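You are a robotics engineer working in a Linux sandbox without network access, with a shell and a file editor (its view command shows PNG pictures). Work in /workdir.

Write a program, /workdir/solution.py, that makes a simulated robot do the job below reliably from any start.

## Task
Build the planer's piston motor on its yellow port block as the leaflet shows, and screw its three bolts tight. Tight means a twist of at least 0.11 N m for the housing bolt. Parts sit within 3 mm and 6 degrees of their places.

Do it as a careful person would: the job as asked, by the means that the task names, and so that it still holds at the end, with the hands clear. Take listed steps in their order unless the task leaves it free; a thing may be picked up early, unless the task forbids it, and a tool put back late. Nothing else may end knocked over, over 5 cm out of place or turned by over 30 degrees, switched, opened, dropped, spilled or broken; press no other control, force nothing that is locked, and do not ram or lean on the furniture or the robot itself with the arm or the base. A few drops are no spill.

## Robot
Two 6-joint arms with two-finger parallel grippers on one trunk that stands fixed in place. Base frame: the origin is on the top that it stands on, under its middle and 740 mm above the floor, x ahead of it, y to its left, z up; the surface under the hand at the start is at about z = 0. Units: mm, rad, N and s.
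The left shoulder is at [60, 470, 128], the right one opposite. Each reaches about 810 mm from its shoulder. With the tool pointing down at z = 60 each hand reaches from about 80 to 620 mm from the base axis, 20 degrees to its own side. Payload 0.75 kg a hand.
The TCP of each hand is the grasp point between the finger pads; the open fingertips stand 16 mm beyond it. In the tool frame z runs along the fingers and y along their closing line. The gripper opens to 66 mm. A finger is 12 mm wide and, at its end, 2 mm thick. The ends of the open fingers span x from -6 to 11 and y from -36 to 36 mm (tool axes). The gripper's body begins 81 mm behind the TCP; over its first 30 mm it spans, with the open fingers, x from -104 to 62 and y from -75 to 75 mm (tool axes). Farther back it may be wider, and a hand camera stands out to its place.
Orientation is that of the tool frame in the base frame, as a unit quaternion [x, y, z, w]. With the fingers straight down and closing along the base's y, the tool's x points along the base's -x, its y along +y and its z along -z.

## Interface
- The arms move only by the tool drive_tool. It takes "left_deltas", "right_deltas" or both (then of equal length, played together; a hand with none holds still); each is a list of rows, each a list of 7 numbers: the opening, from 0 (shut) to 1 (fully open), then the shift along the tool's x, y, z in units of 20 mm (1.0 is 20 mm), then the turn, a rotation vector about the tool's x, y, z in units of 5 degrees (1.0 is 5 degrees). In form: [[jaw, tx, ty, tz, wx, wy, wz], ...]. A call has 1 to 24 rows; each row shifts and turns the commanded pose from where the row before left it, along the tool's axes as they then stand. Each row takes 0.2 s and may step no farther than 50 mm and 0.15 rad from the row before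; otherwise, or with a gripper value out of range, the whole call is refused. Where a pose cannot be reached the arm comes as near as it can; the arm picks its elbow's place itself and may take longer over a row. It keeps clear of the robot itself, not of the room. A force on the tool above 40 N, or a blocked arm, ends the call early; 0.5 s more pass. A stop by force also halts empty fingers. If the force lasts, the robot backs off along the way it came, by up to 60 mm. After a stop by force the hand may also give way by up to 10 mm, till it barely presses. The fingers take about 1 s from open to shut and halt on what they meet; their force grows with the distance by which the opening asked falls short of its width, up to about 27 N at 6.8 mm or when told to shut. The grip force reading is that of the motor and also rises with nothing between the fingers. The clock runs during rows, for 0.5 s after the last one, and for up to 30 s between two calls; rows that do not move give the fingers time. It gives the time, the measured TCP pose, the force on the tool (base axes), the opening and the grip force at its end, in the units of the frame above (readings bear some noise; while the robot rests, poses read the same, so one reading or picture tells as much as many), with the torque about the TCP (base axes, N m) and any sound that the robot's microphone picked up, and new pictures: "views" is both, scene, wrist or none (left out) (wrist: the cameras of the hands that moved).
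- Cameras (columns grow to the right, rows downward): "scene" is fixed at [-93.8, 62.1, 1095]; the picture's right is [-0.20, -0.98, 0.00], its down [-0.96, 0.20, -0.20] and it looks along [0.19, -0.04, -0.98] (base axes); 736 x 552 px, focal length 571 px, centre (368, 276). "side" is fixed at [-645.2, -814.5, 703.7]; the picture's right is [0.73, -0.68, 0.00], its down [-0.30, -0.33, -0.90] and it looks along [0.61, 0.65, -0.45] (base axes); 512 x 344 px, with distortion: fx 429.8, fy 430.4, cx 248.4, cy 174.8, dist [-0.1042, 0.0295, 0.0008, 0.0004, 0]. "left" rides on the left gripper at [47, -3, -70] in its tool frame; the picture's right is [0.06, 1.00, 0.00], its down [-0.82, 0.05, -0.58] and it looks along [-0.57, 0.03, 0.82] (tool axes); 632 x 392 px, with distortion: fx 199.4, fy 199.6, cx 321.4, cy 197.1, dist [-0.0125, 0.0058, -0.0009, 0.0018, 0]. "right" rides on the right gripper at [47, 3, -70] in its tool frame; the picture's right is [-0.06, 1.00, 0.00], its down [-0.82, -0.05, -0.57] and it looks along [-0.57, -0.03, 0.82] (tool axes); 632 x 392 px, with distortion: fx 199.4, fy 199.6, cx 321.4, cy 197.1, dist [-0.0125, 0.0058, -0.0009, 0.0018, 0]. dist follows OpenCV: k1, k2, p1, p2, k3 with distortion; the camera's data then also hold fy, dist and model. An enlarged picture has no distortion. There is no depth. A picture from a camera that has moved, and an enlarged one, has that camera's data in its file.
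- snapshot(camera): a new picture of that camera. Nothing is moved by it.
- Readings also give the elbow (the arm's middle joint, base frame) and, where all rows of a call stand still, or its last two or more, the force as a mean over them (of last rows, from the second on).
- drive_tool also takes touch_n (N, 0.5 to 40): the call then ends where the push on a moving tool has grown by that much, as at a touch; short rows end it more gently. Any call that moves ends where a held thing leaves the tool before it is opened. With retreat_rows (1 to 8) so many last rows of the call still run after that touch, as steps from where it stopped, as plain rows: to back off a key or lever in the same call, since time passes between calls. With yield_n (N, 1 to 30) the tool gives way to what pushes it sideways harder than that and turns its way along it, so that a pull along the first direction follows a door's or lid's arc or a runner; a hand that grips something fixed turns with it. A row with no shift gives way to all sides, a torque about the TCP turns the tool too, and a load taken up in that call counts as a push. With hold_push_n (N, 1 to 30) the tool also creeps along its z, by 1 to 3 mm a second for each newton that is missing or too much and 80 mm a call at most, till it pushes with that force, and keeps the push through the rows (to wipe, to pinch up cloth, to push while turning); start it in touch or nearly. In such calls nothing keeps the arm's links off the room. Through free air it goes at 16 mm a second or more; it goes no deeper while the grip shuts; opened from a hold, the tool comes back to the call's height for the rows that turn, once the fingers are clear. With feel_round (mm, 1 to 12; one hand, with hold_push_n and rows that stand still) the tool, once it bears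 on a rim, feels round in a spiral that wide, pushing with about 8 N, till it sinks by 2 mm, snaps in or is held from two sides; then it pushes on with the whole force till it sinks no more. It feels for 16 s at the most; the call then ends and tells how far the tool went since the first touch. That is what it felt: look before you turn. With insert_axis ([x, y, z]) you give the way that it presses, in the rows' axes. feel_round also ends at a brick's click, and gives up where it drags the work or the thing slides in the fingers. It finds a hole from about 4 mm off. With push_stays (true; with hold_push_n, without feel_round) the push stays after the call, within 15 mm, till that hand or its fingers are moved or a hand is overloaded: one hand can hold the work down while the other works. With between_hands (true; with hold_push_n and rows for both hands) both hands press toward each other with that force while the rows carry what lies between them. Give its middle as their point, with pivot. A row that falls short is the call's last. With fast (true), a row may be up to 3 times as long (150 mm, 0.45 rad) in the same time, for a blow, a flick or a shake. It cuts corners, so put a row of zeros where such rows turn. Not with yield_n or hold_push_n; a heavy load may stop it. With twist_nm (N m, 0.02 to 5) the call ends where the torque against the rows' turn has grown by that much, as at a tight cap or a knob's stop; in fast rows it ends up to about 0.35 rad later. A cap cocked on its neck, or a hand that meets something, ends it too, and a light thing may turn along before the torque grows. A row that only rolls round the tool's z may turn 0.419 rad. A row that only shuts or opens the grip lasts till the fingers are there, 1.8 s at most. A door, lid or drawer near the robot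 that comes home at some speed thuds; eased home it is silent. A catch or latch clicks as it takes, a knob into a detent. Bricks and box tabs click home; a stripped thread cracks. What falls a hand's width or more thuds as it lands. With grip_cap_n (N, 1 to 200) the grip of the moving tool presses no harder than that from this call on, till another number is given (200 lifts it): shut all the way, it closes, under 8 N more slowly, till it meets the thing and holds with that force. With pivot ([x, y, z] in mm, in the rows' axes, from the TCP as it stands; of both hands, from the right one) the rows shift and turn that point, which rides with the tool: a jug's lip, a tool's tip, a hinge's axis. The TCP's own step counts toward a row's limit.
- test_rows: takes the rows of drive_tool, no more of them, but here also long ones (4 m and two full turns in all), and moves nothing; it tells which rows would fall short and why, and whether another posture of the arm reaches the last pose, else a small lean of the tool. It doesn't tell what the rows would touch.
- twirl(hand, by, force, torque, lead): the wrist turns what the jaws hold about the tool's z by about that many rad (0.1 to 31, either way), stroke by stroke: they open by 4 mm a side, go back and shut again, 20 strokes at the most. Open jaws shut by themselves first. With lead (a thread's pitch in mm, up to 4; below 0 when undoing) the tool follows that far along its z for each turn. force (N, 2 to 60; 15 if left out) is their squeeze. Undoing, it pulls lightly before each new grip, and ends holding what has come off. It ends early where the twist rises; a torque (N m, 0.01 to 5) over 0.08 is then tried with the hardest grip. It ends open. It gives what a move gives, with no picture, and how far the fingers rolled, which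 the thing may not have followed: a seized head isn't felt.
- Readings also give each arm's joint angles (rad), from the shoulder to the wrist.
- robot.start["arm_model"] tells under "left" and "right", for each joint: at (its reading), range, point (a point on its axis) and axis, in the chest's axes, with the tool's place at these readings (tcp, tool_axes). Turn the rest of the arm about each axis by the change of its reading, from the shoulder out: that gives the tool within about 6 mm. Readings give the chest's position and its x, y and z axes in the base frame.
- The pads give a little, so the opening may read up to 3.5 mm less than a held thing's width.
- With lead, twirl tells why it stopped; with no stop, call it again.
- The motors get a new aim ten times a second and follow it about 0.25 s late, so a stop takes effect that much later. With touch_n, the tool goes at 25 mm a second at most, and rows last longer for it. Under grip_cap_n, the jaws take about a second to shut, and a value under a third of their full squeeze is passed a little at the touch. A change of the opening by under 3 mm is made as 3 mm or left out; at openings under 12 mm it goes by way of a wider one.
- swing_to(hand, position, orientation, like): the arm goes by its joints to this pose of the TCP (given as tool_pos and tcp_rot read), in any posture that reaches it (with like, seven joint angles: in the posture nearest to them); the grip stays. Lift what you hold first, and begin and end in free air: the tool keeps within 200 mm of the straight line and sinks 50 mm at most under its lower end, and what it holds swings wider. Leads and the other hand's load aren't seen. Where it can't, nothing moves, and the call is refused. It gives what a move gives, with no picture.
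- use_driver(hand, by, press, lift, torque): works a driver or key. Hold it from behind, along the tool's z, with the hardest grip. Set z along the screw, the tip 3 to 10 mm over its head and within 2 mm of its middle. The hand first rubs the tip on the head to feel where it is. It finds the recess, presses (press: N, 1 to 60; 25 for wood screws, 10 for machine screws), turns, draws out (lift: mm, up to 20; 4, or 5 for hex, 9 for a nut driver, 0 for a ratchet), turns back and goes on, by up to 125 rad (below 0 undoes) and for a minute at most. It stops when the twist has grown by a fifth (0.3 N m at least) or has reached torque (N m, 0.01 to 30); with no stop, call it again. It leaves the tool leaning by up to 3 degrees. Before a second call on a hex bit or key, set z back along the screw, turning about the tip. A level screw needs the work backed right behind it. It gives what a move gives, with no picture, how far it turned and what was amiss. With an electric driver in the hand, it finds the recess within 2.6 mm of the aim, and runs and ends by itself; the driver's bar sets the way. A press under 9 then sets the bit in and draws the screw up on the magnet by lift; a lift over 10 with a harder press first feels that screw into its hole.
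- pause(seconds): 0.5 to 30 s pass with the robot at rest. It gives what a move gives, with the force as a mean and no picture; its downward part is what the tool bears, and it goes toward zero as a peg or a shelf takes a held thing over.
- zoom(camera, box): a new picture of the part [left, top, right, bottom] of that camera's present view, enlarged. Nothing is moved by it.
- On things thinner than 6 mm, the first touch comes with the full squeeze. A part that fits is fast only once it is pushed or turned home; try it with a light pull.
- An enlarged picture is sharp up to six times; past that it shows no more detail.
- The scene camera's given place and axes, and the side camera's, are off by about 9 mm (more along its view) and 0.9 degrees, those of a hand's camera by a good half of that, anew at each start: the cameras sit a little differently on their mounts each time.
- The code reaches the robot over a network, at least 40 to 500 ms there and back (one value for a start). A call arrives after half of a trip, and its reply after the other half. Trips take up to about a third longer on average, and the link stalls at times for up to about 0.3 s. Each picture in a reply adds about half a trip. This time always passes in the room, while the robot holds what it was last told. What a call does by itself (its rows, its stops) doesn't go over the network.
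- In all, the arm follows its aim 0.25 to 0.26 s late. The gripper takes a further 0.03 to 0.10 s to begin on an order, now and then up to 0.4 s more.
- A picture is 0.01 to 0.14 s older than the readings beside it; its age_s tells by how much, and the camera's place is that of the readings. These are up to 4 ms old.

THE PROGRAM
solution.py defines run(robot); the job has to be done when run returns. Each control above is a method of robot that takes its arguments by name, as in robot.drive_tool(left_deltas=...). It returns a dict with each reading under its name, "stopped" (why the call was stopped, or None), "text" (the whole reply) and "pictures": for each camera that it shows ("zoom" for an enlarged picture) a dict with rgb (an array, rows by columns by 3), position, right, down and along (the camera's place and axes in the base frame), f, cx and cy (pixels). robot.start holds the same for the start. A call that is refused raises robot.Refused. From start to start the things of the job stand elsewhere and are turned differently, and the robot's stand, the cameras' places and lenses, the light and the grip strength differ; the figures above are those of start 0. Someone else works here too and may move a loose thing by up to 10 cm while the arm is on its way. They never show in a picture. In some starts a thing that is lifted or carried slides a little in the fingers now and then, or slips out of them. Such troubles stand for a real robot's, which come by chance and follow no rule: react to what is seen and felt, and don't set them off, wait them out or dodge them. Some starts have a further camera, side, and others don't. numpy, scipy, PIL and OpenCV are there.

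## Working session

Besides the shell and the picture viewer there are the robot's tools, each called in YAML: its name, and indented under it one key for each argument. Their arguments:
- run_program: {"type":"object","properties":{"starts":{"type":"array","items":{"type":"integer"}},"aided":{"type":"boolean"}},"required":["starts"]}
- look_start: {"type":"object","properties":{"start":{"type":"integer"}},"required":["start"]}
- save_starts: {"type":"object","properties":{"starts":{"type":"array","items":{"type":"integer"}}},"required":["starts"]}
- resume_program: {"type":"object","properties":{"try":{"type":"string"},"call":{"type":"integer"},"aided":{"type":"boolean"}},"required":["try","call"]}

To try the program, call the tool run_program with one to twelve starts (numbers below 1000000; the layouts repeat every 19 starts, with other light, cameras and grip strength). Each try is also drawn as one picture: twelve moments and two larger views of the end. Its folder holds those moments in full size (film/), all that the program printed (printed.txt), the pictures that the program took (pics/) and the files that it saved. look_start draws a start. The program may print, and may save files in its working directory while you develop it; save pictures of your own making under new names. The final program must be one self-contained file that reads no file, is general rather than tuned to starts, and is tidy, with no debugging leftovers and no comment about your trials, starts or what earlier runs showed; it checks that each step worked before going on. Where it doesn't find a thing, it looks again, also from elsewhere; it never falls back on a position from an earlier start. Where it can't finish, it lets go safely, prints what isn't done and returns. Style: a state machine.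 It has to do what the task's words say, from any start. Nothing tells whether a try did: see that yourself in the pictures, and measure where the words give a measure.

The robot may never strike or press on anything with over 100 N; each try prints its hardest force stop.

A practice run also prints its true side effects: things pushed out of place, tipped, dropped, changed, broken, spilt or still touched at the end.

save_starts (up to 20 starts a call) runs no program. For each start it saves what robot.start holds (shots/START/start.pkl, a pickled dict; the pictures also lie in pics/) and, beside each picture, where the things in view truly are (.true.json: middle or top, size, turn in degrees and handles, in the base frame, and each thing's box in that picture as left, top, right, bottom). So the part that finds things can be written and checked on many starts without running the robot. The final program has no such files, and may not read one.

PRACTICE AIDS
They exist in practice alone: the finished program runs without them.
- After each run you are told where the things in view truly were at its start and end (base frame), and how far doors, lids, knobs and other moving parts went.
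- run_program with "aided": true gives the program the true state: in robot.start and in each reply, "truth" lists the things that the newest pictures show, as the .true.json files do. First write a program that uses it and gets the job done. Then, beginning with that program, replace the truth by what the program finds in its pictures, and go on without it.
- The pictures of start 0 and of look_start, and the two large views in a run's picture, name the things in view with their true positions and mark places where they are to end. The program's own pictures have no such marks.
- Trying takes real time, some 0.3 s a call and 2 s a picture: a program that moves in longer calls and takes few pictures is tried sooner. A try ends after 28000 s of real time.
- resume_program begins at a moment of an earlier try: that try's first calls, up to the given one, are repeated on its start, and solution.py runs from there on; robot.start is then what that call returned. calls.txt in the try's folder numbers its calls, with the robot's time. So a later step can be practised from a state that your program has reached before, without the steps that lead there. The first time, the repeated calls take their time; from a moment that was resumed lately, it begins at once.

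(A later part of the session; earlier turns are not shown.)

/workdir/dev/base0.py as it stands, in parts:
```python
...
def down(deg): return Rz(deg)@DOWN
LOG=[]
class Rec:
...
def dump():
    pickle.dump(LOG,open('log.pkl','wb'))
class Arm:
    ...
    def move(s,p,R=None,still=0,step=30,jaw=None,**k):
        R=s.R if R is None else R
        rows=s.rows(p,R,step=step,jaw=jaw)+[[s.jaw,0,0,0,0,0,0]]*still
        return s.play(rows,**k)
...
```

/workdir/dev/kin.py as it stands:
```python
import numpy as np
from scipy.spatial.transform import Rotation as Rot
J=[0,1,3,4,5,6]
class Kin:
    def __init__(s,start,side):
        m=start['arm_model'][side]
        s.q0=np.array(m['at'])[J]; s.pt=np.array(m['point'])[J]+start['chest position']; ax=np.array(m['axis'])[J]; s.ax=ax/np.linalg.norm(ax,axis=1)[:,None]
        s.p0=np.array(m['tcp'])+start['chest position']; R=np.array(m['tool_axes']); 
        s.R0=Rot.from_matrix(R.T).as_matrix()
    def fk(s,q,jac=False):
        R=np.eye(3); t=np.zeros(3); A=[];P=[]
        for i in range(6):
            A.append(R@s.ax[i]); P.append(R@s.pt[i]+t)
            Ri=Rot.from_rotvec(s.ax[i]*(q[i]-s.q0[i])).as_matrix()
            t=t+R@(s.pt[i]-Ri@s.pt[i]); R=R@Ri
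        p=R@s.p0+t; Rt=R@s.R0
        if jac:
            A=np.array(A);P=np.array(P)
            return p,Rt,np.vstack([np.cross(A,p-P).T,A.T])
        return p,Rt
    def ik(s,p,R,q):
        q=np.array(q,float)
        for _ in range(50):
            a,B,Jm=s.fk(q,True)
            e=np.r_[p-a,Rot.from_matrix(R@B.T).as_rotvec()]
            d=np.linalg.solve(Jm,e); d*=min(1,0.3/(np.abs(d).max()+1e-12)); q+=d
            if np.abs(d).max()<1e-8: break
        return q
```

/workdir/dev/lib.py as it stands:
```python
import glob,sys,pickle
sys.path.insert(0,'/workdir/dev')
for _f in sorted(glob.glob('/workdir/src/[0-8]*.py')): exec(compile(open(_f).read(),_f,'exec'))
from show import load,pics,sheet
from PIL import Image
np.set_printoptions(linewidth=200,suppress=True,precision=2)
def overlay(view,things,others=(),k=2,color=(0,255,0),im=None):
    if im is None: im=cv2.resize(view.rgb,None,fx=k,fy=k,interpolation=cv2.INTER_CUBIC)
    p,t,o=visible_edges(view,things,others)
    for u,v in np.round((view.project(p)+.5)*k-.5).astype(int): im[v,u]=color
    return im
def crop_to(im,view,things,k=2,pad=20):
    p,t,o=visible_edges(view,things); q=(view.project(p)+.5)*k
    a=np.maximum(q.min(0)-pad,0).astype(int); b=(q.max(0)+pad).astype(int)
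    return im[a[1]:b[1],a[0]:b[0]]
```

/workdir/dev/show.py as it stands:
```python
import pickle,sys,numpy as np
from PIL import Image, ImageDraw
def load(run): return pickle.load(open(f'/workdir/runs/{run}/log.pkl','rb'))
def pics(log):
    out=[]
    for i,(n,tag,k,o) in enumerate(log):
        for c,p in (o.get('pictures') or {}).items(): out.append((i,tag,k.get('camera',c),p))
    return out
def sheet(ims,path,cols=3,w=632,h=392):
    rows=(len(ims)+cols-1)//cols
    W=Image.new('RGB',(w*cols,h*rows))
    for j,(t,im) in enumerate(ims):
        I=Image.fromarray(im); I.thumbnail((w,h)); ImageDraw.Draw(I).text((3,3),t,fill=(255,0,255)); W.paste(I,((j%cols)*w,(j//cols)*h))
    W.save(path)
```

View /tmp/z.png

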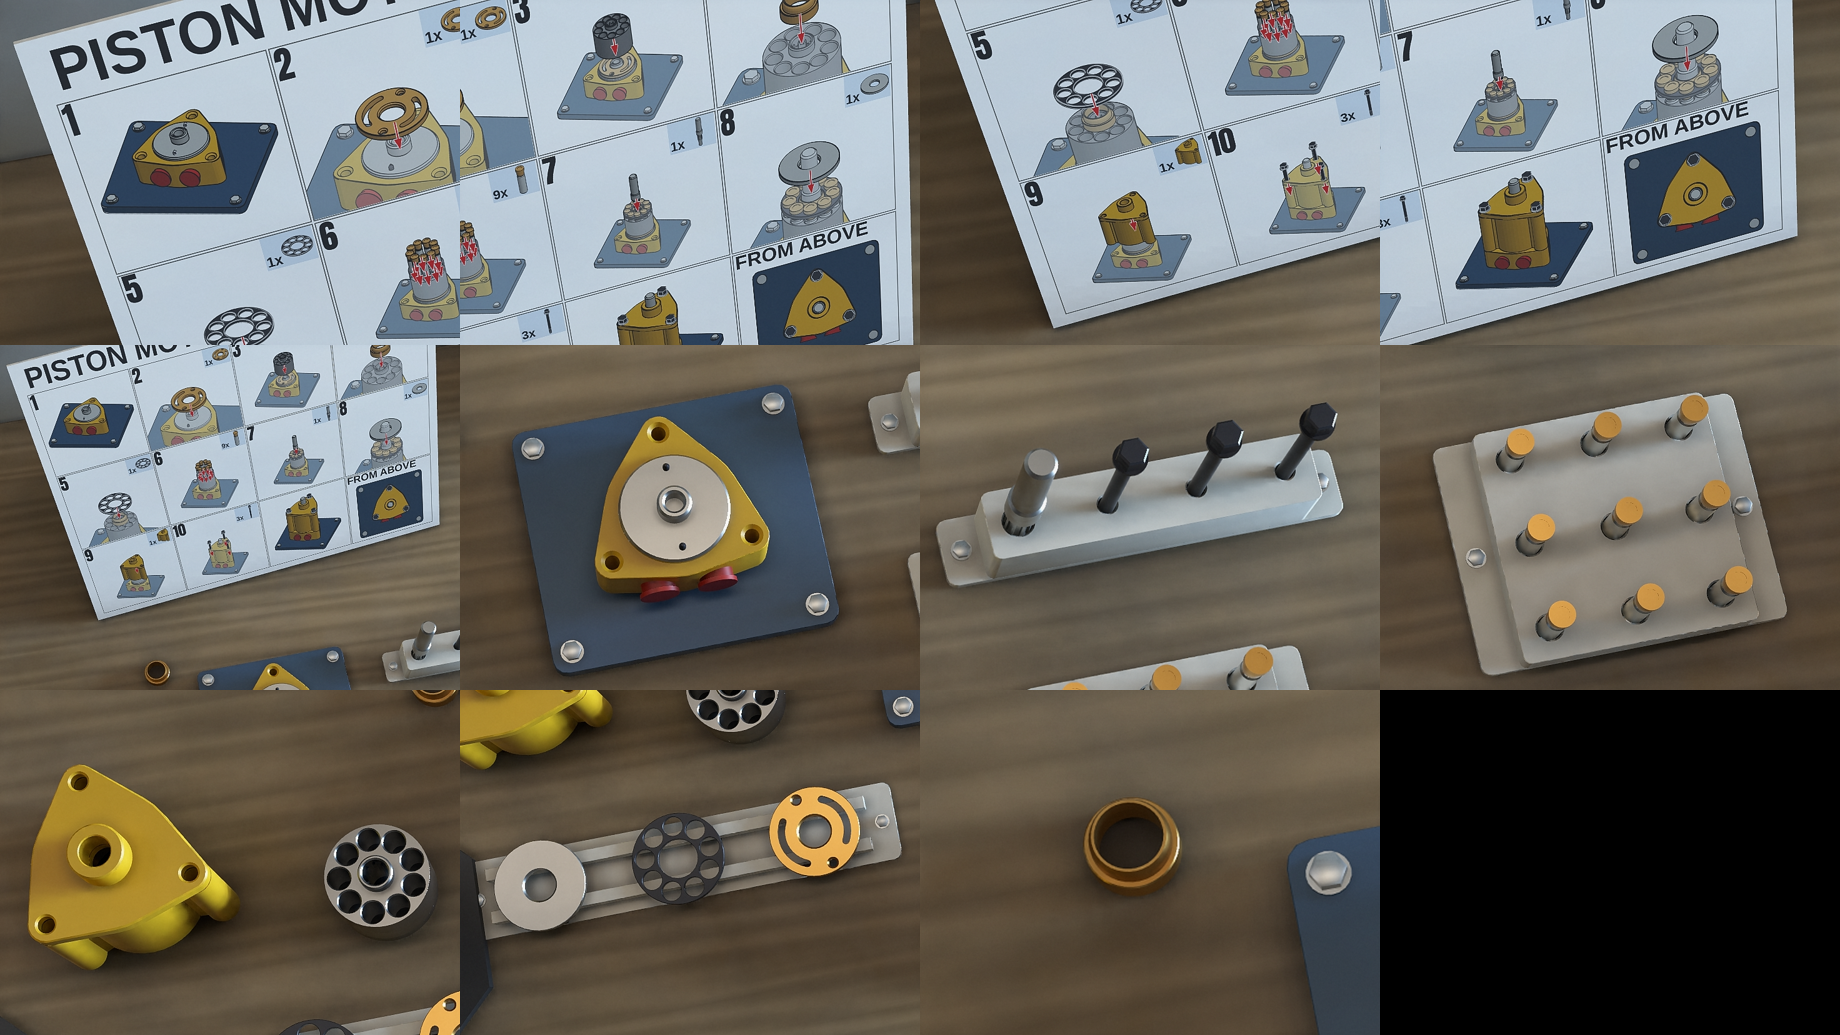

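View /tmp/a.png

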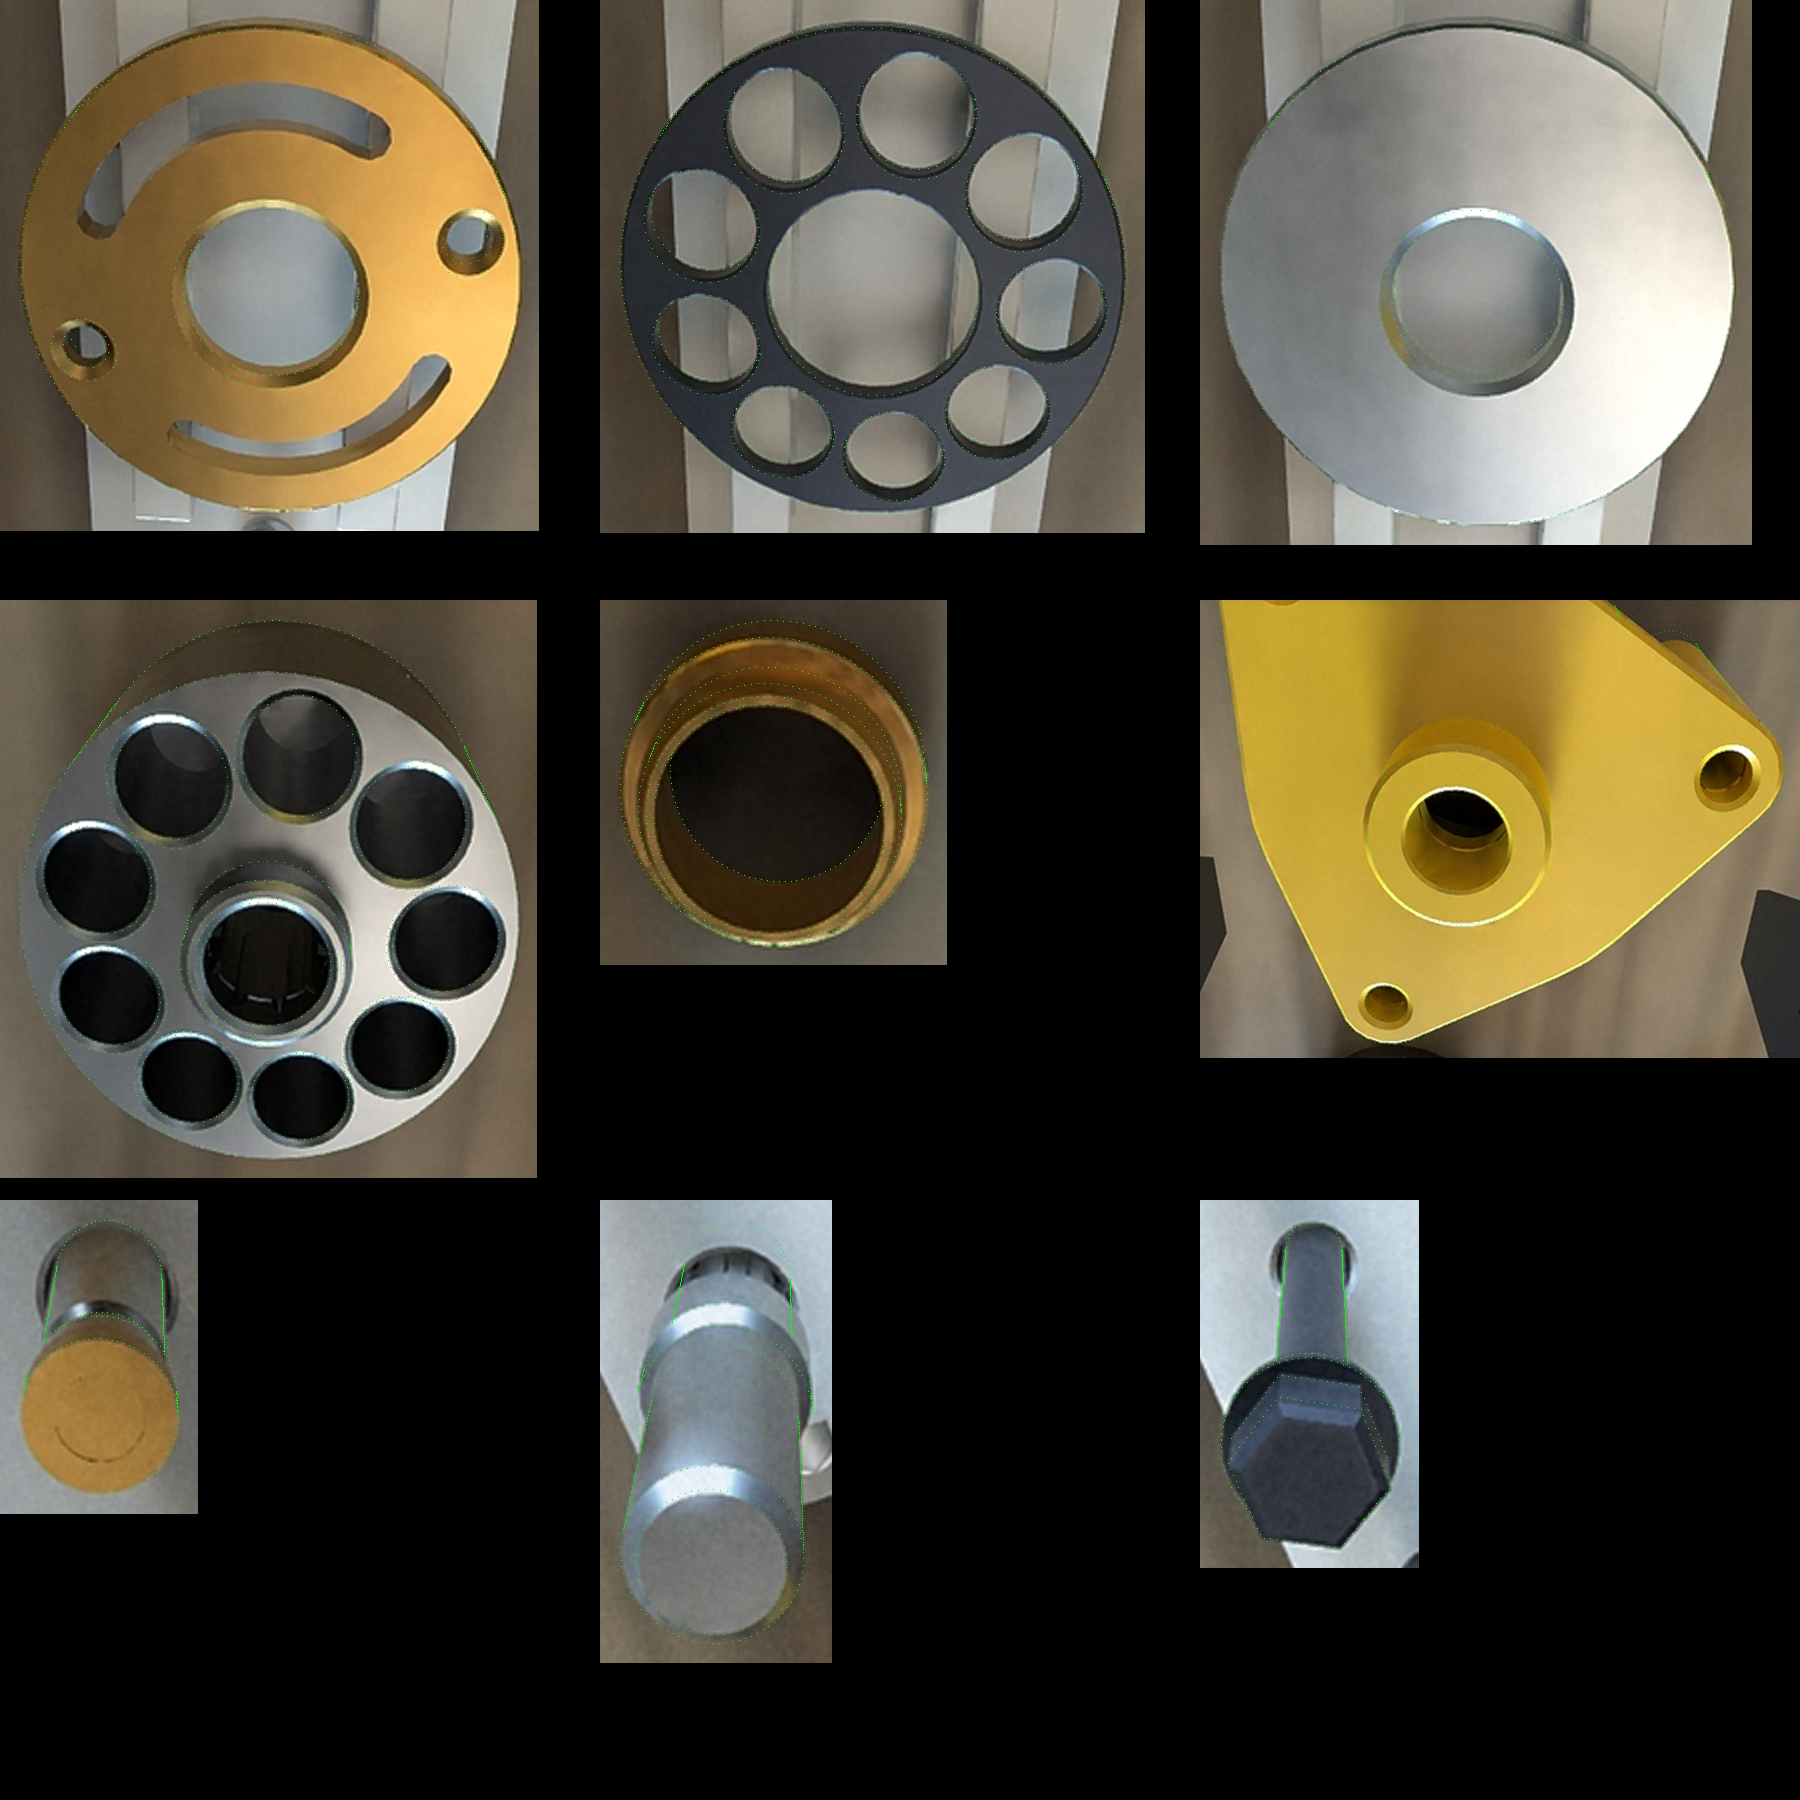

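```bash
cd /workdir; cat > dev/e3.py <<'EOF'
def run(robot):
    rob=Rec(robot)
    try: main(rob)
    finally: dump()
class JArm(Arm):
    def sync(s,p,R):
        s.K=Kin(s.rob.start,s.side)
        o=s.rob.swing_to(hand=s.side,position=[float(v) for v in p],orientation=Rot.from_matrix(R).as_quat().tolist())
        s.p=np.array(p,float); s.R=R
    def q(s): return np.array(s.rob.last[s.side+'_joint angles'])[J]
    def qc(s): return s.K.ik(s.p,s.R,s.q())
    def goq(s,q,still=0,**k):
        p,R=s.K.fk(q); return s.move(p,R,still=still,step=49,**k)
def main(rob):
    A=JArm(rob,'left'); rob.tag='sync'; A.sync([300,330,260],down(-36))
    rob.tag='go'; A.move([210,0,220],down(-73),show=False); A.move([210,0,160],still=2,show=False)
    q0=A.qc(); amp=np.array([25,40,-40,30,30,30])*1e-3
    q=q0-amp*1.5
    for sg in (1,-1):
        rob.tag='pre'; A.goq(q,show=False); q=q+sg*amp*1.5; A.goq(q,show=False); rob.pause(seconds=2)
        for n in (0,1,2):
            q=q+sg*amp*0.8; rob.tag='step%d'%n; A.goq(q,still=n,show=False); LOG[-1][3]['aim']=q
            for k in range(3): rob.tag='wait'; rob.pause(seconds=0.5); LOG[-1][3]['aim']=q
    rob.tag='away'; A.move([210,0,260],down(-73),show=False); A.move([390,470,260],down(0),show=False)
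EOF
cat dev/base0.py dev/kin.py dev/e3.py > solution.py
```

```text
(no output)
```

run_program:
  starts: [0,1,2]

```text
start 0: the program ran to its end; ended at 54 s after 35 calls; force stops 0; side effects: none; picture: runs/005_start0/film.png
truly, at the start (base frame, mm): valve plate middle [75.0, 145.0, 16.0], turned -70.0 degrees; cylinder barrel middle [175.0, 179.0, 24.0], turned -86.0 degrees; ball guide middle [295.0, 129.0, 7.0], turned -108.0 degrees; piston retainer middle [75.0, 235.0, 15.0], turned -90.0 degrees; motor piston middle [59.0, -169.0, 29.0], turned -90.0 degrees; motor piston middle [59.0, -215.0, 29.0], turned -90.0 degrees; motor piston middle [59.0, -261.0, 29.0], turned -90.0 degrees; motor piston middle [105.0, -169.0, 29.0], turned -90.0 degrees; motor piston middle [105.0, -215.0, 29.0], turned -90.0 degrees; motor piston middle [105.0, -261.0, 29.0], turned -90.0 degrees; motor piston middle [151.0, -169.0, 29.0], turned -90.0 degrees; motor piston middle [151.0, -215.0, 29.0], turned -90.0 degrees; motor piston middle [151.0, -261.0, 29.0], turned -90.0 degrees; drive shaft middle [250.0, -166.0, 58.0], turned -90.0 degrees; thrust plate middle [75.0, 325.0, 16.0], turned -90.0 degrees; motor housing middle [210.0, 320.0, 49.0], turned -80.0 degrees
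truly, at the end (base frame, mm): valve plate middle [75.0, 145.0, 16.0], turned -70.0 degrees; cylinder barrel middle [175.0, 179.0, 24.0], turned -86.0 degrees; ball guide middle [295.0, 129.0, 7.0], turned -108.0 degrees; piston retainer middle [75.0, 235.0, 15.0], turned -90.0 degrees; motor piston middle [59.0, -169.0, 29.0], turned -90.0 degrees; motor piston middle [59.0, -215.0, 29.0], turned -90.0 degrees; motor piston middle [59.0, -261.0, 29.0], turned -90.0 degrees; motor piston middle [105.0, -169.0, 29.0], turned -90.0 degrees; motor piston middle [105.0, -215.0, 29.0], turned -90.0 degrees; motor piston middle [105.0, -261.0, 29.0], turned -90.0 degrees; motor piston middle [151.0, -169.0, 29.0], turned -90.0 degrees; motor piston middle [151.0, -215.0, 29.0], turned -90.0 degrees; motor piston middle [151.0, -261.0, 29.0], turned -90.0 degrees; drive shaft middle [250.0, -166.0, 58.0], turned -90.0 degrees; thrust plate middle [75.0, 325.0, 16.0], turned -90.0 degrees; motor housing middle [210.0, 320.0, 49.0], turned -80.0 degrees

start 1: the program ran to its end; ended at 48 s after 35 calls; force stops 0; side effects: none; picture: runs/005_start1/film.png
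truly, at the start (base frame, mm): valve plate middle [75.0, 145.0, 16.0], turned -70.0 degrees; cylinder barrel middle [180.0, 167.0, 24.0], turned -102.0 degrees; ball guide middle [262.0, 170.0, 7.0], turned -65.0 degrees; piston retainer middle [75.0, 235.0, 15.0], turned -90.0 degrees; motor piston middle [59.0, -169.0, 29.0], turned -90.0 degrees; motor piston middle [59.0, -215.0, 29.0], turned -90.0 degrees; motor piston middle [59.0, -261.0, 29.0], turned -90.0 degrees; motor piston middle [105.0, -169.0, 29.0], turned -90.0 degrees; motor piston middle [105.0, -215.0, 29.0], turned -90.0 degrees; motor piston middle [105.0, -261.0, 29.0], turned -90.0 degrees; motor piston middle [151.0, -169.0, 29.0], turned -90.0 degrees; motor piston middle [151.0, -215.0, 29.0], turned -90.0 degrees; motor piston middle [151.0, -261.0, 29.0], turned -90.0 degrees; drive shaft middle [250.0, -166.0, 58.0], turned -90.0 degrees; thrust plate middle [75.0, 325.0, 16.0], turned -90.0 degrees; motor housing middle [226.0, 285.0, 49.0], turned -89.0 degrees
truly, at the end (base frame, mm): valve plate middle [75.0, 145.0, 16.0], turned -70.0 degrees; cylinder barrel middle [180.0, 167.0, 24.0], turned -102.0 degrees; ball guide middle [262.0, 170.0, 7.0], turned -65.0 degrees; piston retainer middle [75.0, 235.0, 15.0], turned -90.0 degrees; motor piston middle [59.0, -169.0, 29.0], turned -90.0 degrees; motor piston middle [59.0, -215.0, 29.0], turned -90.0 degrees; motor piston middle [59.0, -261.0, 29.0], turned -90.0 degrees; motor piston middle [105.0, -169.0, 29.0], turned -90.0 degrees; motor piston middle [105.0, -215.0, 29.0], turned -90.0 degrees; motor piston middle [105.0, -261.0, 29.0], turned -90.0 degrees; motor piston middle [151.0, -169.0, 29.0], turned -90.0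 degrees; motor piston middle [151.0, -215.0, 29.0], turned -90.0 degrees; motor piston middle [151.0, -261.0, 29.0], turned -90.0 degrees; drive shaft middle [250.0, -166.0, 58.0], turned -90.0 degrees; thrust plate middle [75.0, 325.0, 16.0], turned -90.0 degrees; motor housing middle [226.0, 285.0, 49.0], turned -89.0 degrees

start 2: the program ran to its end; ended at 47 s after 35 calls; force stops 0; side effects: none; picture: runs/005_start2/film.png
truly, at the start (base frame, mm): valve plate middle [75.0, 145.0, 16.0], turned -70.0 degrees; cylinder barrel middle [161.0, 146.0, 24.0], turned -96.0 degrees; ball guide middle [236.0, 163.0, 7.0], turned -112.0 degrees; piston retainer middle [75.0, 235.0, 15.0], turned -90.0 degrees; motor piston middle [59.0, -169.0, 29.0], turned -90.0 degrees; motor piston middle [59.0, -215.0, 29.0], turned -90.0 degrees; motor piston middle [59.0, -261.0, 29.0], turned -90.0 degrees; motor piston middle [105.0, -169.0, 29.0], turned -90.0 degrees; motor piston middle [105.0, -215.0, 29.0], turned -90.0 degrees; motor piston middle [105.0, -261.0, 29.0], turned -90.0 degrees; motor piston middle [151.0, -169.0, 29.0], turned -90.0 degrees; motor piston middle [151.0, -215.0, 29.0], turned -90.0 degrees; motor piston middle [151.0, -261.0, 29.0], turned -90.0 degrees; drive shaft middle [250.0, -166.0, 58.0], turned -90.0 degrees; thrust plate middle [75.0, 325.0, 16.0], turned -90.0 degrees; motor housing middle [286.0, 265.0, 49.0], turned -102.0 degrees
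truly, at the end (base frame, mm): valve plate middle [75.0, 145.0, 16.0], turned -70.0 degrees; cylinder barrel middle [161.0, 146.0, 24.0], turned -96.0 degrees; ball guide middle [236.0, 163.0, 7.0], turned -112.0 degrees; piston retainer middle [75.0, 235.0, 15.0], turned -90.0 degrees; motor piston middle [59.0, -169.0, 29.0], turned -90.0 degrees; motor piston middle [59.0, -215.0, 29.0], turned -90.0 degrees; motor piston middle [59.0, -261.0, 29.0], turned -90.0 degrees; motor piston middle [105.0, -169.0, 29.0], turned -90.0 degrees; motor piston middle [105.0, -215.0, 29.0], turned -90.0 degrees; motor piston middle [105.0, -261.0, 29.0], turned -90.0 degrees; motor piston middle [151.0, -169.0, 29.0], turned -90.0 degrees; motor piston middle [151.0, -215.0, 29.0], turned -90.0 degrees; motor piston middle [151.0, -261.0, 29.0], turned -90.0 degrees; drive shaft middle [250.0, -166.0, 58.0], turned -90.0 degrees; thrust plate middle [75.0, 325.0, 16.0], turned -90.0 degrees; motor housing middle [286.0, 265.0, 49.0], turned -102.0 degrees
```

```bash
cd /workdir/dev; cat > b1.py <<'EOF'
from lib import *
from kin import J
np.set_printoptions(precision=1)
for s in (0,1,2):
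    log=load('005_start%d'%s)
    for i,(n,tag,k,o) in enumerate(log):
        if 'aim' in o:
            if tag!='wait': t0=o['time']-0.5-0.2*int(tag[-1]); print(s,tag,end=' ')
            else: print('       ',end=' ')
            if s<2 or tag!='wait': print('%.2f'%(o['time']-t0),1000*(np.array(o['left_joint angles'])[J]-o['aim']),o['left_force'])
    print(log[-1][3]['text'][:0])
EOF
python3 b1.py | head -52
```

```text
0 step0 0.50 [-2.9  3.8 11.2 -7.   2.7  0.9] [-2.1, 8.1, -3.1]
        1.80 [-0.9  4.8  9.2 -7.   2.7  2.9] [-3.0, 7.8, -1.6]
        3.20 [-0.9  4.8  7.2 -7.   2.7  2.9] [-1.7, 7.6, -1.6]
        4.50 [-0.9  4.8  7.2 -1.   2.7  2.9] [-0.8, 5.0, -0.8]
0 step1 0.70 [-2.9  7.8  8.2 -3.   3.7 -2.1] [-1.8, 8.9, -1.9]
        2.10 [-2.9  7.8  6.2 -3.   3.7 -2.1] [-1.7, 7.5, -3.3]
        3.40 [-2.9  7.8  4.2 -3.   3.7 -2.1] [-1.2, 7.3, -2.0]
        4.80 [-2.9  9.8  2.2 -3.   3.7 -2.1] [-2.1, 6.1, -1.1]
0 step2 0.90 [-2.9  7.8  5.2 -2.   5.7 -3.1] [-1.3, 9.0, -3.3]
        2.20 [-2.9  8.8  3.2 -2.   5.7 -3.1] [-0.8, 7.9, -1.5]
        3.60 [-2.9  8.8  1.2 -2.   5.7 -3.1] [-1.7, 6.6, -1.5]
        4.90 [-2.9  8.8  1.2 -2.   5.7 -3.1] [-1.6, 6.5, -1.4]
0 step0 0.50 [  0.6  55.8 -16.8  -0.   13.7   2.9] [2.4, -9.8, 2.0]
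        1.80 [ -0.4  53.8 -11.8  -1.    9.7   0.9] [2.7, -9.2, 0.9]
        3.20 [ -0.4  53.8 -11.8  -1.    8.7   0.9] [1.9, -9.4, 0.4]
        4.60 [-0.4 52.8 -9.8 -1.   8.7  0.9] [1.7, -7.5, 0.9]
0 step1 0.70 [  3.6  57.8 -19.8   2.   11.7   0.9] [3.1, -9.0, 1.0]
        2.00 [  1.6  57.8 -17.8   2.   11.7   0.9] [2.3, -8.9, 1.3]
        3.30 [  1.6  56.8 -15.8   2.   11.7   0.9] [2.4, -8.3, 1.0]
        4.70 [  1.6  56.8 -15.8   2.   11.7   0.9] [2.7, -7.4, 1.1]
0 step2 0.90 [  2.6  54.8 -14.8  -0.    7.7   5.9] [2.4, -8.3, 2.2]
        2.30 [  2.6  54.8 -14.8  -0.    7.7   5.9] [2.7, -8.5, 0.9]
        3.60 [  2.6  53.8 -12.8  -0.    7.7   5.9] [2.6, -7.2, 0.6]
        5.00 [  2.6  53.8 -12.8  -0.    7.7   5.9] [2.3, -6.7, 1.2]

1 step0 0.50 [-3.8  2.8 19.6 -3.1 -5.7 -7.8] [-1.4, 7.7, -2.7]
        1.70 [-3.8  2.8 17.6 -1.1 -5.7 -5.8] [-2.3, 7.3, -1.9]
        2.80 [-3.8  2.8 15.6 -1.1 -5.7 -5.8] [-1.8, 7.1, -2.5]
        4.00 [-3.8  3.8 13.6 -1.1 -5.7 -5.8] [-1.5, 7.1, -1.4]
1 step1 0.70 [-2.8  3.8 14.6 -4.1 -2.7  0.2] [-2.4, 8.3, -2.4]
        1.90 [-2.8  3.8 12.6 -4.1 -2.7  0.2] [-2.7, 7.5, -2.0]
        3.00 [-2.8  5.8 12.6 -4.1 -2.7  0.2] [-1.5, 7.0, -1.6]
        4.20 [-2.8  5.8 10.6 -4.1 -0.7  0.2] [-1.7, 6.0, -2.0]
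1 step2 0.90 [-3.8  6.8 13.6 -0.1 -3.7 -2.8] [-2.1, 7.4, -1.9]
        2.10 [-3.8  6.8 11.6 -0.1 -3.7 -0.8] [-2.0, 7.0, -1.7]
        3.20 [-3.8  6.8 11.6 -0.1 -3.7 -0.8] [-1.8, 7.2, -1.0]
        4.40 [-3.8  6.8  9.6 -0.1 -3.7 -0.8] [-1.9, 6.2, -0.8]
1 step0 0.50 [ 4.7 45.8 -0.4 -0.1  1.3  8.2] [2.9, -9.5, 1.3]
        1.70 [ 2.7 44.8  3.6 -0.1 -2.7  7.2] [3.0, -9.4, 1.6]
        2.90 [ 2.7 42.8  3.6 -0.1 -2.7  7.2] [1.8, -7.8, 1.1]
        4.10 [ 2.7 42.8  5.6 -0.1 -2.7  7.2] [2.8, -7.5, 1.3]
1 step1 0.70 [ 3.7 44.8 -0.4 -0.1  4.3  4.2] [3.2, -8.1, 0.5]
        1.90 [ 3.7 44.8  0.6 -0.1  2.3  4.2] [2.8, -8.5, 0.9]
        3.10 [ 3.7 42.8  0.6 -0.1  2.3  4.2] [1.7, -7.1, 1.0]
        4.20 [ 3.7 42.8  2.6 -0.1  2.3  4.2] [2.4, -7.5, 0.6]
1 step2 0.90 [ 4.7 43.8  2.6 -0.1  3.3  9.2] [2.4, -8.6, 1.4]
        2.10 [ 4.7 41.8  2.6 -0.1  1.3  9.2] [2.0, -8.4, 1.2]
        3.30 [ 4.7 41.8  3.6 -0.1  1.3  9.2] [2.7, -7.5, 1.4]
        4.50 [ 2.7 39.8  3.6 -0.1  1.3  9.2] [1.1, -7.0, 0.8]

2 step0 0.50 [-2.8  1.6 18.  -3.  -1.9 -6. ] [-1.7, 7.5, -2.9]
                        2 step1 0.70 [-1.8 -0.4 23.  -4.  -9.9  0. ] [-2.3, 8.3, -1.5]
```

```bash
cd /workdir/dev; cat > b2.py <<'EOF'
from lib import *
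from kin import J,Kin
np.set_printoptions(precision=1)
Q=[]
for r in ('004_start0','004_start1','005_start0'):
    log=load(r); Q=np.array([np.array(o['left_joint angles'])[J] for n,t,k,o in log if 'left_joint angles' in o])
    steps=np.linspace(1.2e-3,4e-3,3000)
    for j in range(6):
        u=np.unique(Q[:,j]); p=np.abs(np.exp(2j*np.pi*u[:,None]/steps).mean(0)); print(r,j,len(u),'%.4f %.2f'%(1000*steps[p.argmax()],p.max()),end=' | ')
    print()
log=load('005_start0'); K=Kin(log[0][3],'left')
for n,tag,k,o in log:
    if 'aim' in o:
        q=np.array(o['left_joint angles'])[J]; p,R=K.fk(q)
        print(tag,np.array(o['left_tool_pos'])-K.fk(o['aim'])[0],p-K.fk(o['aim'])[0],1000*(K.ik(np.array(o['left_tool_pos']),Rotation.from_quat(o['left_tcp_rot']).as_matrix(),q)-o['aim']))
EOF
python3 b2.py
```

```text
004_start0 0 21 1.7359 0.63 | 004_start0 1 31 2.3064 0.58 | 004_start0 2 29 2.3605 0.54 | 004_start0 3 17 2.3615 0.66 | 004_start0 4 23 2.3232 0.59 | 004_start0 5 18 2.3278 0.53 | 
004_start1 0 19 2.3540 0.53 | 004_start1 1 23 1.7387 0.65 | 004_start1 2 25 2.3232 0.61 | 004_start1 3 14 2.3857 0.58 | 004_start1 4 21 2.3428 0.61 | 004_start1 5 14 2.3913 0.66 | 
005_start0 0 16 2.3064 0.55 | 005_start0 1 22 1.7452 0.54 | 005_start0 2 28 2.3409 0.64 | 005_start0 3 15 2.3531 0.57 | 005_start0 4 19 3.6013 0.59 | 005_start0 5 17 1.7443 0.61 | 
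step0 [ 2.2  3.6 -4.6] [ 1.9  3.5 -5.2] [-3.5  1.8 12.6 -6.7  1.2  1. ]
wait [ 1.5  2.9 -4.6] [ 1.1  2.8 -5.1] [-1.8  3.8  9.3 -6.6  2.5  2.7]
wait [ 1.4  2.7 -4.5] [ 1.2  2.4 -4.5] [-1.5  4.5  7.8 -6.6  3.3  3. ]
wait [ 0.4  2.3 -4.6] [ 0.1  2.  -4.5] [-1.6  5.5  6.4 -1.1  4.3  1.3]
step1 [ 1.9  2.6 -5.6] [ 1.4  2.8 -6.2] [-4.3  7.   7.4 -1.7  3.  -2. ]
wait [ 1.8  2.4 -5.4] [ 1.5  2.3 -5.7] [-4.   7.7  5.6 -1.7  4.1 -1.6]
wait [ 1.7  2.2 -5.3] [ 1.6  1.9 -5.1] [-3.7  8.4  4.  -1.6  5.  -1.3]
wait [ 1.7  2.  -5.2] [ 1.7  1.5 -5.5] [-3.6  9.3  2.3 -1.7  5.9 -2.7]
step2 [ 1.3  2.3 -5.4] [ 1.3  2.5 -5.3] [-2.8  6.   8.5 -2.3  1.3 -2. ]
wait [ 1.2  2.1 -5.3] [ 1.4  2.1 -5.2] [-2.5  6.7  6.9 -2.3  2.2 -1.6]
wait [ 1.1  1.9 -5.1] [ 1.5  1.7 -4.7] [-2.2  7.4  5.  -2.3  3.4 -2.9]
wait [ 0.9  1.6 -4.8] [ 1.5  1.7 -4.7] [-1.6  8.5  2.2 -2.3  5.1 -2.2]
step0 [  0.4  -1.9 -22.7] [  0.3  -1.9 -22.6] [  0.4  55.3 -15.5  -0.2  12.    1.3]
wait [  0.8  -1.5 -23.2] [  0.9  -1.4 -23.1] [ -0.6  54.3 -12.1  -0.3   9.7   0.3]
wait [  0.8  -1.4 -23.1] [  0.9  -1.6 -23.1] [ -0.6  53.9 -11.7  -0.3   9.7   0.3]
wait [  0.7  -1.3 -23. ] [  0.8  -1.2 -23.2] [ -0.6  53.3 -11.1  -0.2   9.7   3.2]
step1 [ -0.9  -3.3 -23.2] [ -1.   -3.9 -22.5] [  3.4  57.7 -17.4   1.1  11.6   0.4]
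wait [ -0.7  -3.  -23. ] [ -0.2  -3.1 -23.1] [  2.8  56.8 -16.6   1.1  11.7   1.4]
wait [ -0.6  -2.8 -22.8] [ -0.3  -2.7 -23.2] [  2.5  56.1 -16.1   1.   11.8   1.1]
wait [ -0.5  -2.7 -22.7] [ -0.3  -2.7 -23.2] [  2.   53.5 -12.2   1.5   7.7   0.7]
step2 [ -0.2  -3.6 -22.4] [ -0.   -3.6 -22.4] [  2.4  54.8 -14.8   1.1   7.7   5. ]
wait [ -0.1  -3.3 -22.3] [ -0.   -3.6 -22.4] [  2.   53.8 -13.4   1.1   7.4   4.6]
wait [  0.   -3.2 -22.1] [ -0.2  -3.2 -22.5] [  1.7  53.5 -13.7   1.1   7.9   6. ]
wait [ -0.1  -3.2 -22.2] [ -0.2  -3.2 -22.5] [  1.9  53.4 -13.2   1.1   7.5   6.2]
```

```bash
cd /workdir/dev; cat > b3.py <<'EOF'
from lib import *
log=load('003_start0'); L=pics(log); print([(i,t) for i,t,c,p in L if c!='scene' and p['f']<210]); P={i:p for i,t,c,p in L}
sheet([(str(i),cv2.resize(P[i]['rgb'],None,fx=1.5,fy=1.5)) for i in (48,78,83,88,93,102)],'/tmp/a.png',2,948,584)
EOF
python3 b3.py
```

```text
[(0, ''), (0, ''), (3, 'L block'), (8, 'L block low'), (9, 'L block low'), (40, 'L block 2'), (43, 'L block 3'), (48, 'valve'), (52, 'ret'), (56, 'thrust'), (61, 'barrel'), (66, 'guide'), (71, 'housing'), (78, 'pist'), (83, 'shaft'), (88, 'bolt'), (93, 'R block'), (96, 'jaw1.00'), (99, 'jaw0.60'), (102, 'jaw0.25'), (105, 'jaw0.00')]
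```

View /tmp/a.png

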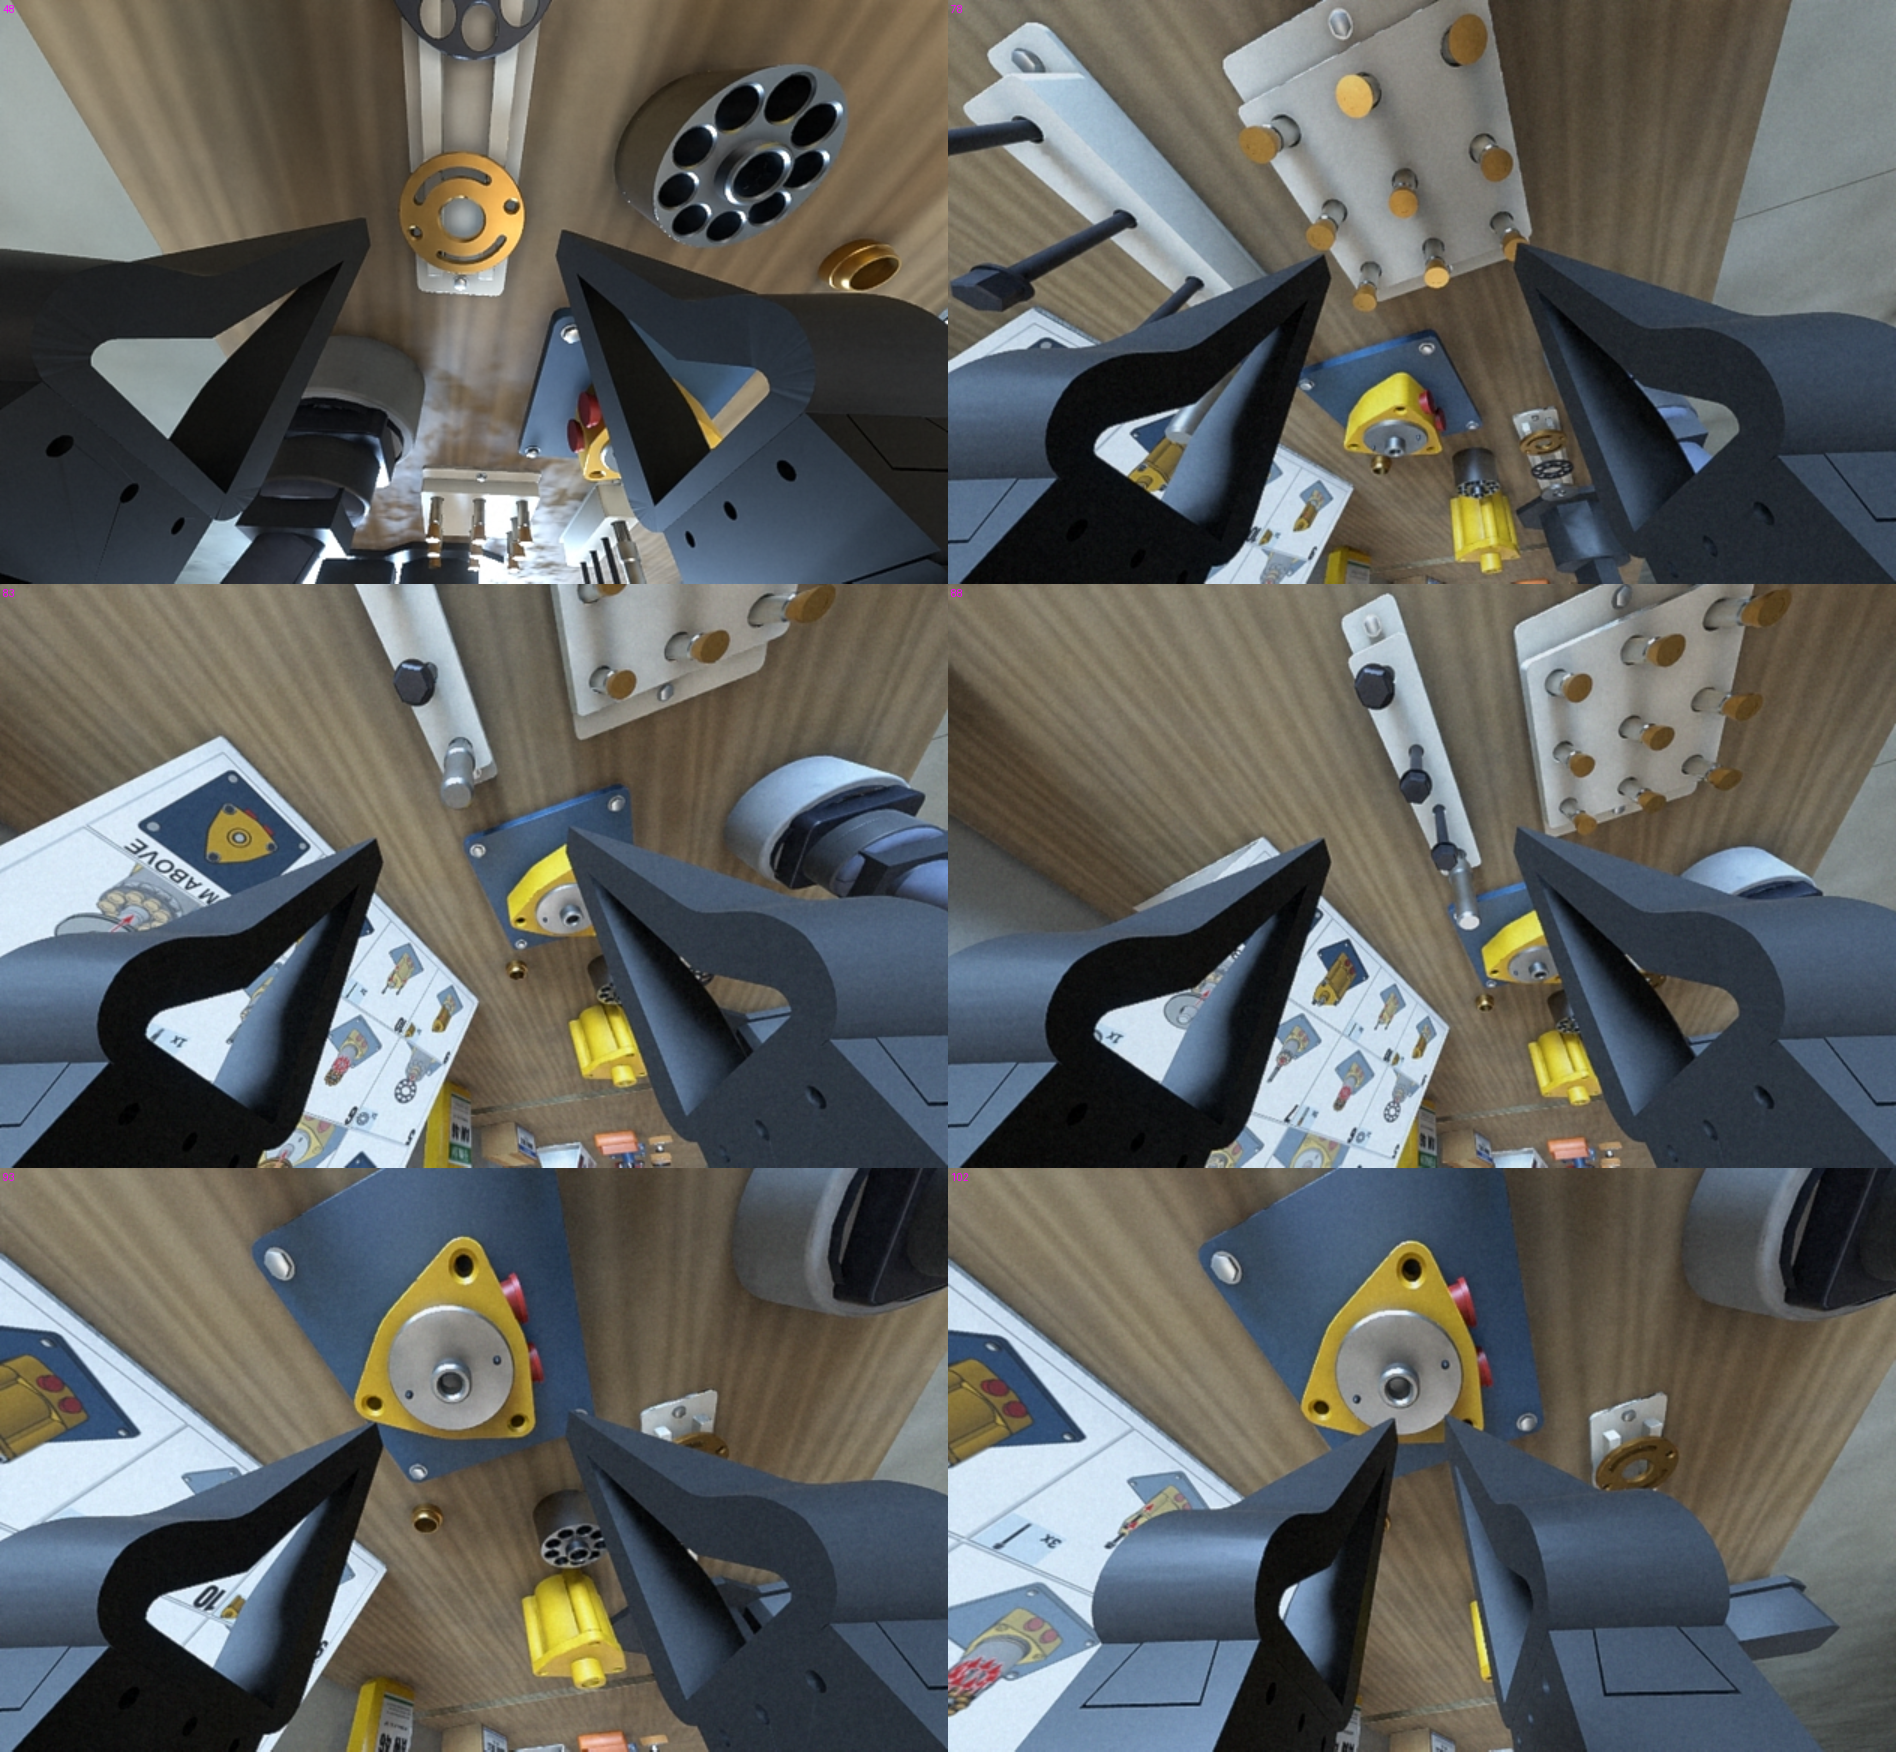

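```bash
cd /workdir/dev; cat > b4.py <<'EOF'
from lib import *
from kin import J,Kin
np.set_printoptions(precision=2)
for s in (0,1,2):
    log=load('005_start%d'%s); K=Kin(log[0][3],'left'); X=[];Y=[]
    for n,tag,k,o in log:
        if 'aim' in o:
            q=np.array(o['left_joint angles'])[J]; p,R,Jm=K.fk(q,True)
            X.append(q-o['aim']); Y.append(Jm.T@np.r_[o['left_force'],1000*np.array(o['left_ft_torque'])]/1000)
    X=np.array(X);Y=np.array(Y)
    for j in range(6):
        c=np.polyfit(X[:,j],Y[:,j],1); print('j',j,'K Nm/rad %.1f zero at %.1f mrad'%(c[0],-1000*c[1]/c[0]),'corr %.2f'%np.corrcoef(X[:,j],Y[:,j])[0,1],'torque +',Y[:12,j].mean().round(2),'-',Y[12:,j].mean().round(2))
print(log[0][3]['arm_model']['left'])
EOF
python3 b4.py
```

```text
j 0 K Nm/rad 53.2 zero at -1.3 mrad corr 0.46 torque + -0.11 - 0.2
j 1 K Nm/rad -21.2 zero at 41.1 mrad corr -0.84 torque + 0.72 - -0.3
j 2 K Nm/rad 191.7 zero at -4.2 mrad corr 0.97 torque + 1.99 - -2.08
j 3 K Nm/rad 22.2 zero at -0.5 mrad corr 0.38 torque + -0.13 - 0.09
j 4 K Nm/rad -387.1 zero at 6.6 mrad corr -0.88 torque + 1.35 - -1.6
j 5 K Nm/rad 1.3 zero at 3.6 mrad corr 0.22 torque + -0.01 - 0.0
j 0 K Nm/rad 16.1 zero at -5.9 mrad corr 0.23 torque + 0.04 - 0.15
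j 1 K Nm/rad -25.5 zero at 32.0 mrad corr -0.93 torque + 0.69 - -0.28
j 2 K Nm/rad 310.2 zero at 8.0 mrad corr 0.94 torque + 1.96 - -2.03
j 3 K Nm/rad 32.4 zero at -1.2 mrad corr 0.42 torque + -0.07 - 0.08
j 4 K Nm/rad -364.3 zero at -1.8 mrad corr -0.78 torque + 1.33 - -1.55
j 5 K Nm/rad 3.2 zero at 1.7 mrad corr 0.61 torque + -0.01 - 0.02
j 0 K Nm/rad 54.2 zero at -1.2 mrad corr 0.51 torque + -0.04 - 0.27
j 1 K Nm/rad -27.7 zero at 31.4 mrad corr -0.93 torque + 0.81 - -0.49
j 2 K Nm/rad 141.4 zero at 3.6 mrad corr 0.97 torque + 2.07 - -2.12
j 3 K Nm/rad 44.7 zero at -0.9 mrad corr 0.70 torque + -0.08 - 0.13
j 4 K Nm/rad -143.9 zero at 3.1 mrad corr -0.89 torque + 1.36 - -1.53
j 5 K Nm/rad 0.7 zero at -12.8 mrad corr 0.13 torque + 0.0 - 0.01
{'at': [-0.00157, -0.037, 0.0, 1.35996, 0.00122, 1.83033, -0.00349], 'range': [[-3.05433, 3.05433], [-1.81514, 1.22173], [0.0, 0.0], [0.03491, 3.10669], [-3.05433, 3.05433], [-1.8326, 2.19911], [-3.05433, 3.05433]], 'point': [[60.0, 470.0, -48.0], [60.0, 470.0, 0.0], [60.0, 470.0, 0.0], [108.4, 470.1, 302.0], [302.3, 470.4, 351.1], [399.3, 470.5, 375.6], [398.0, 470.4, 270.9]], 'axis': [[0.0, 0.0, -1.0], [-0.0015, 1.0, 0.0], [0.0, 0.0, 0.0], [-0.0015, 1.0, 0.0], [-0.9695, -0.0015, -0.2452], [-0.0012, 1.0, -0.0012], [0.0118, 0.0012, 0.9999]], 'slides': [False, False, False, False, False, False, False], 'tcp': [397.0, 470.3, 175.9], 'tool_axes': [[-0.9999, 0.0015, 0.011], [0.0015, 1.0, -0.0012], [-0.011, -0.0012, -0.9999]]}
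```

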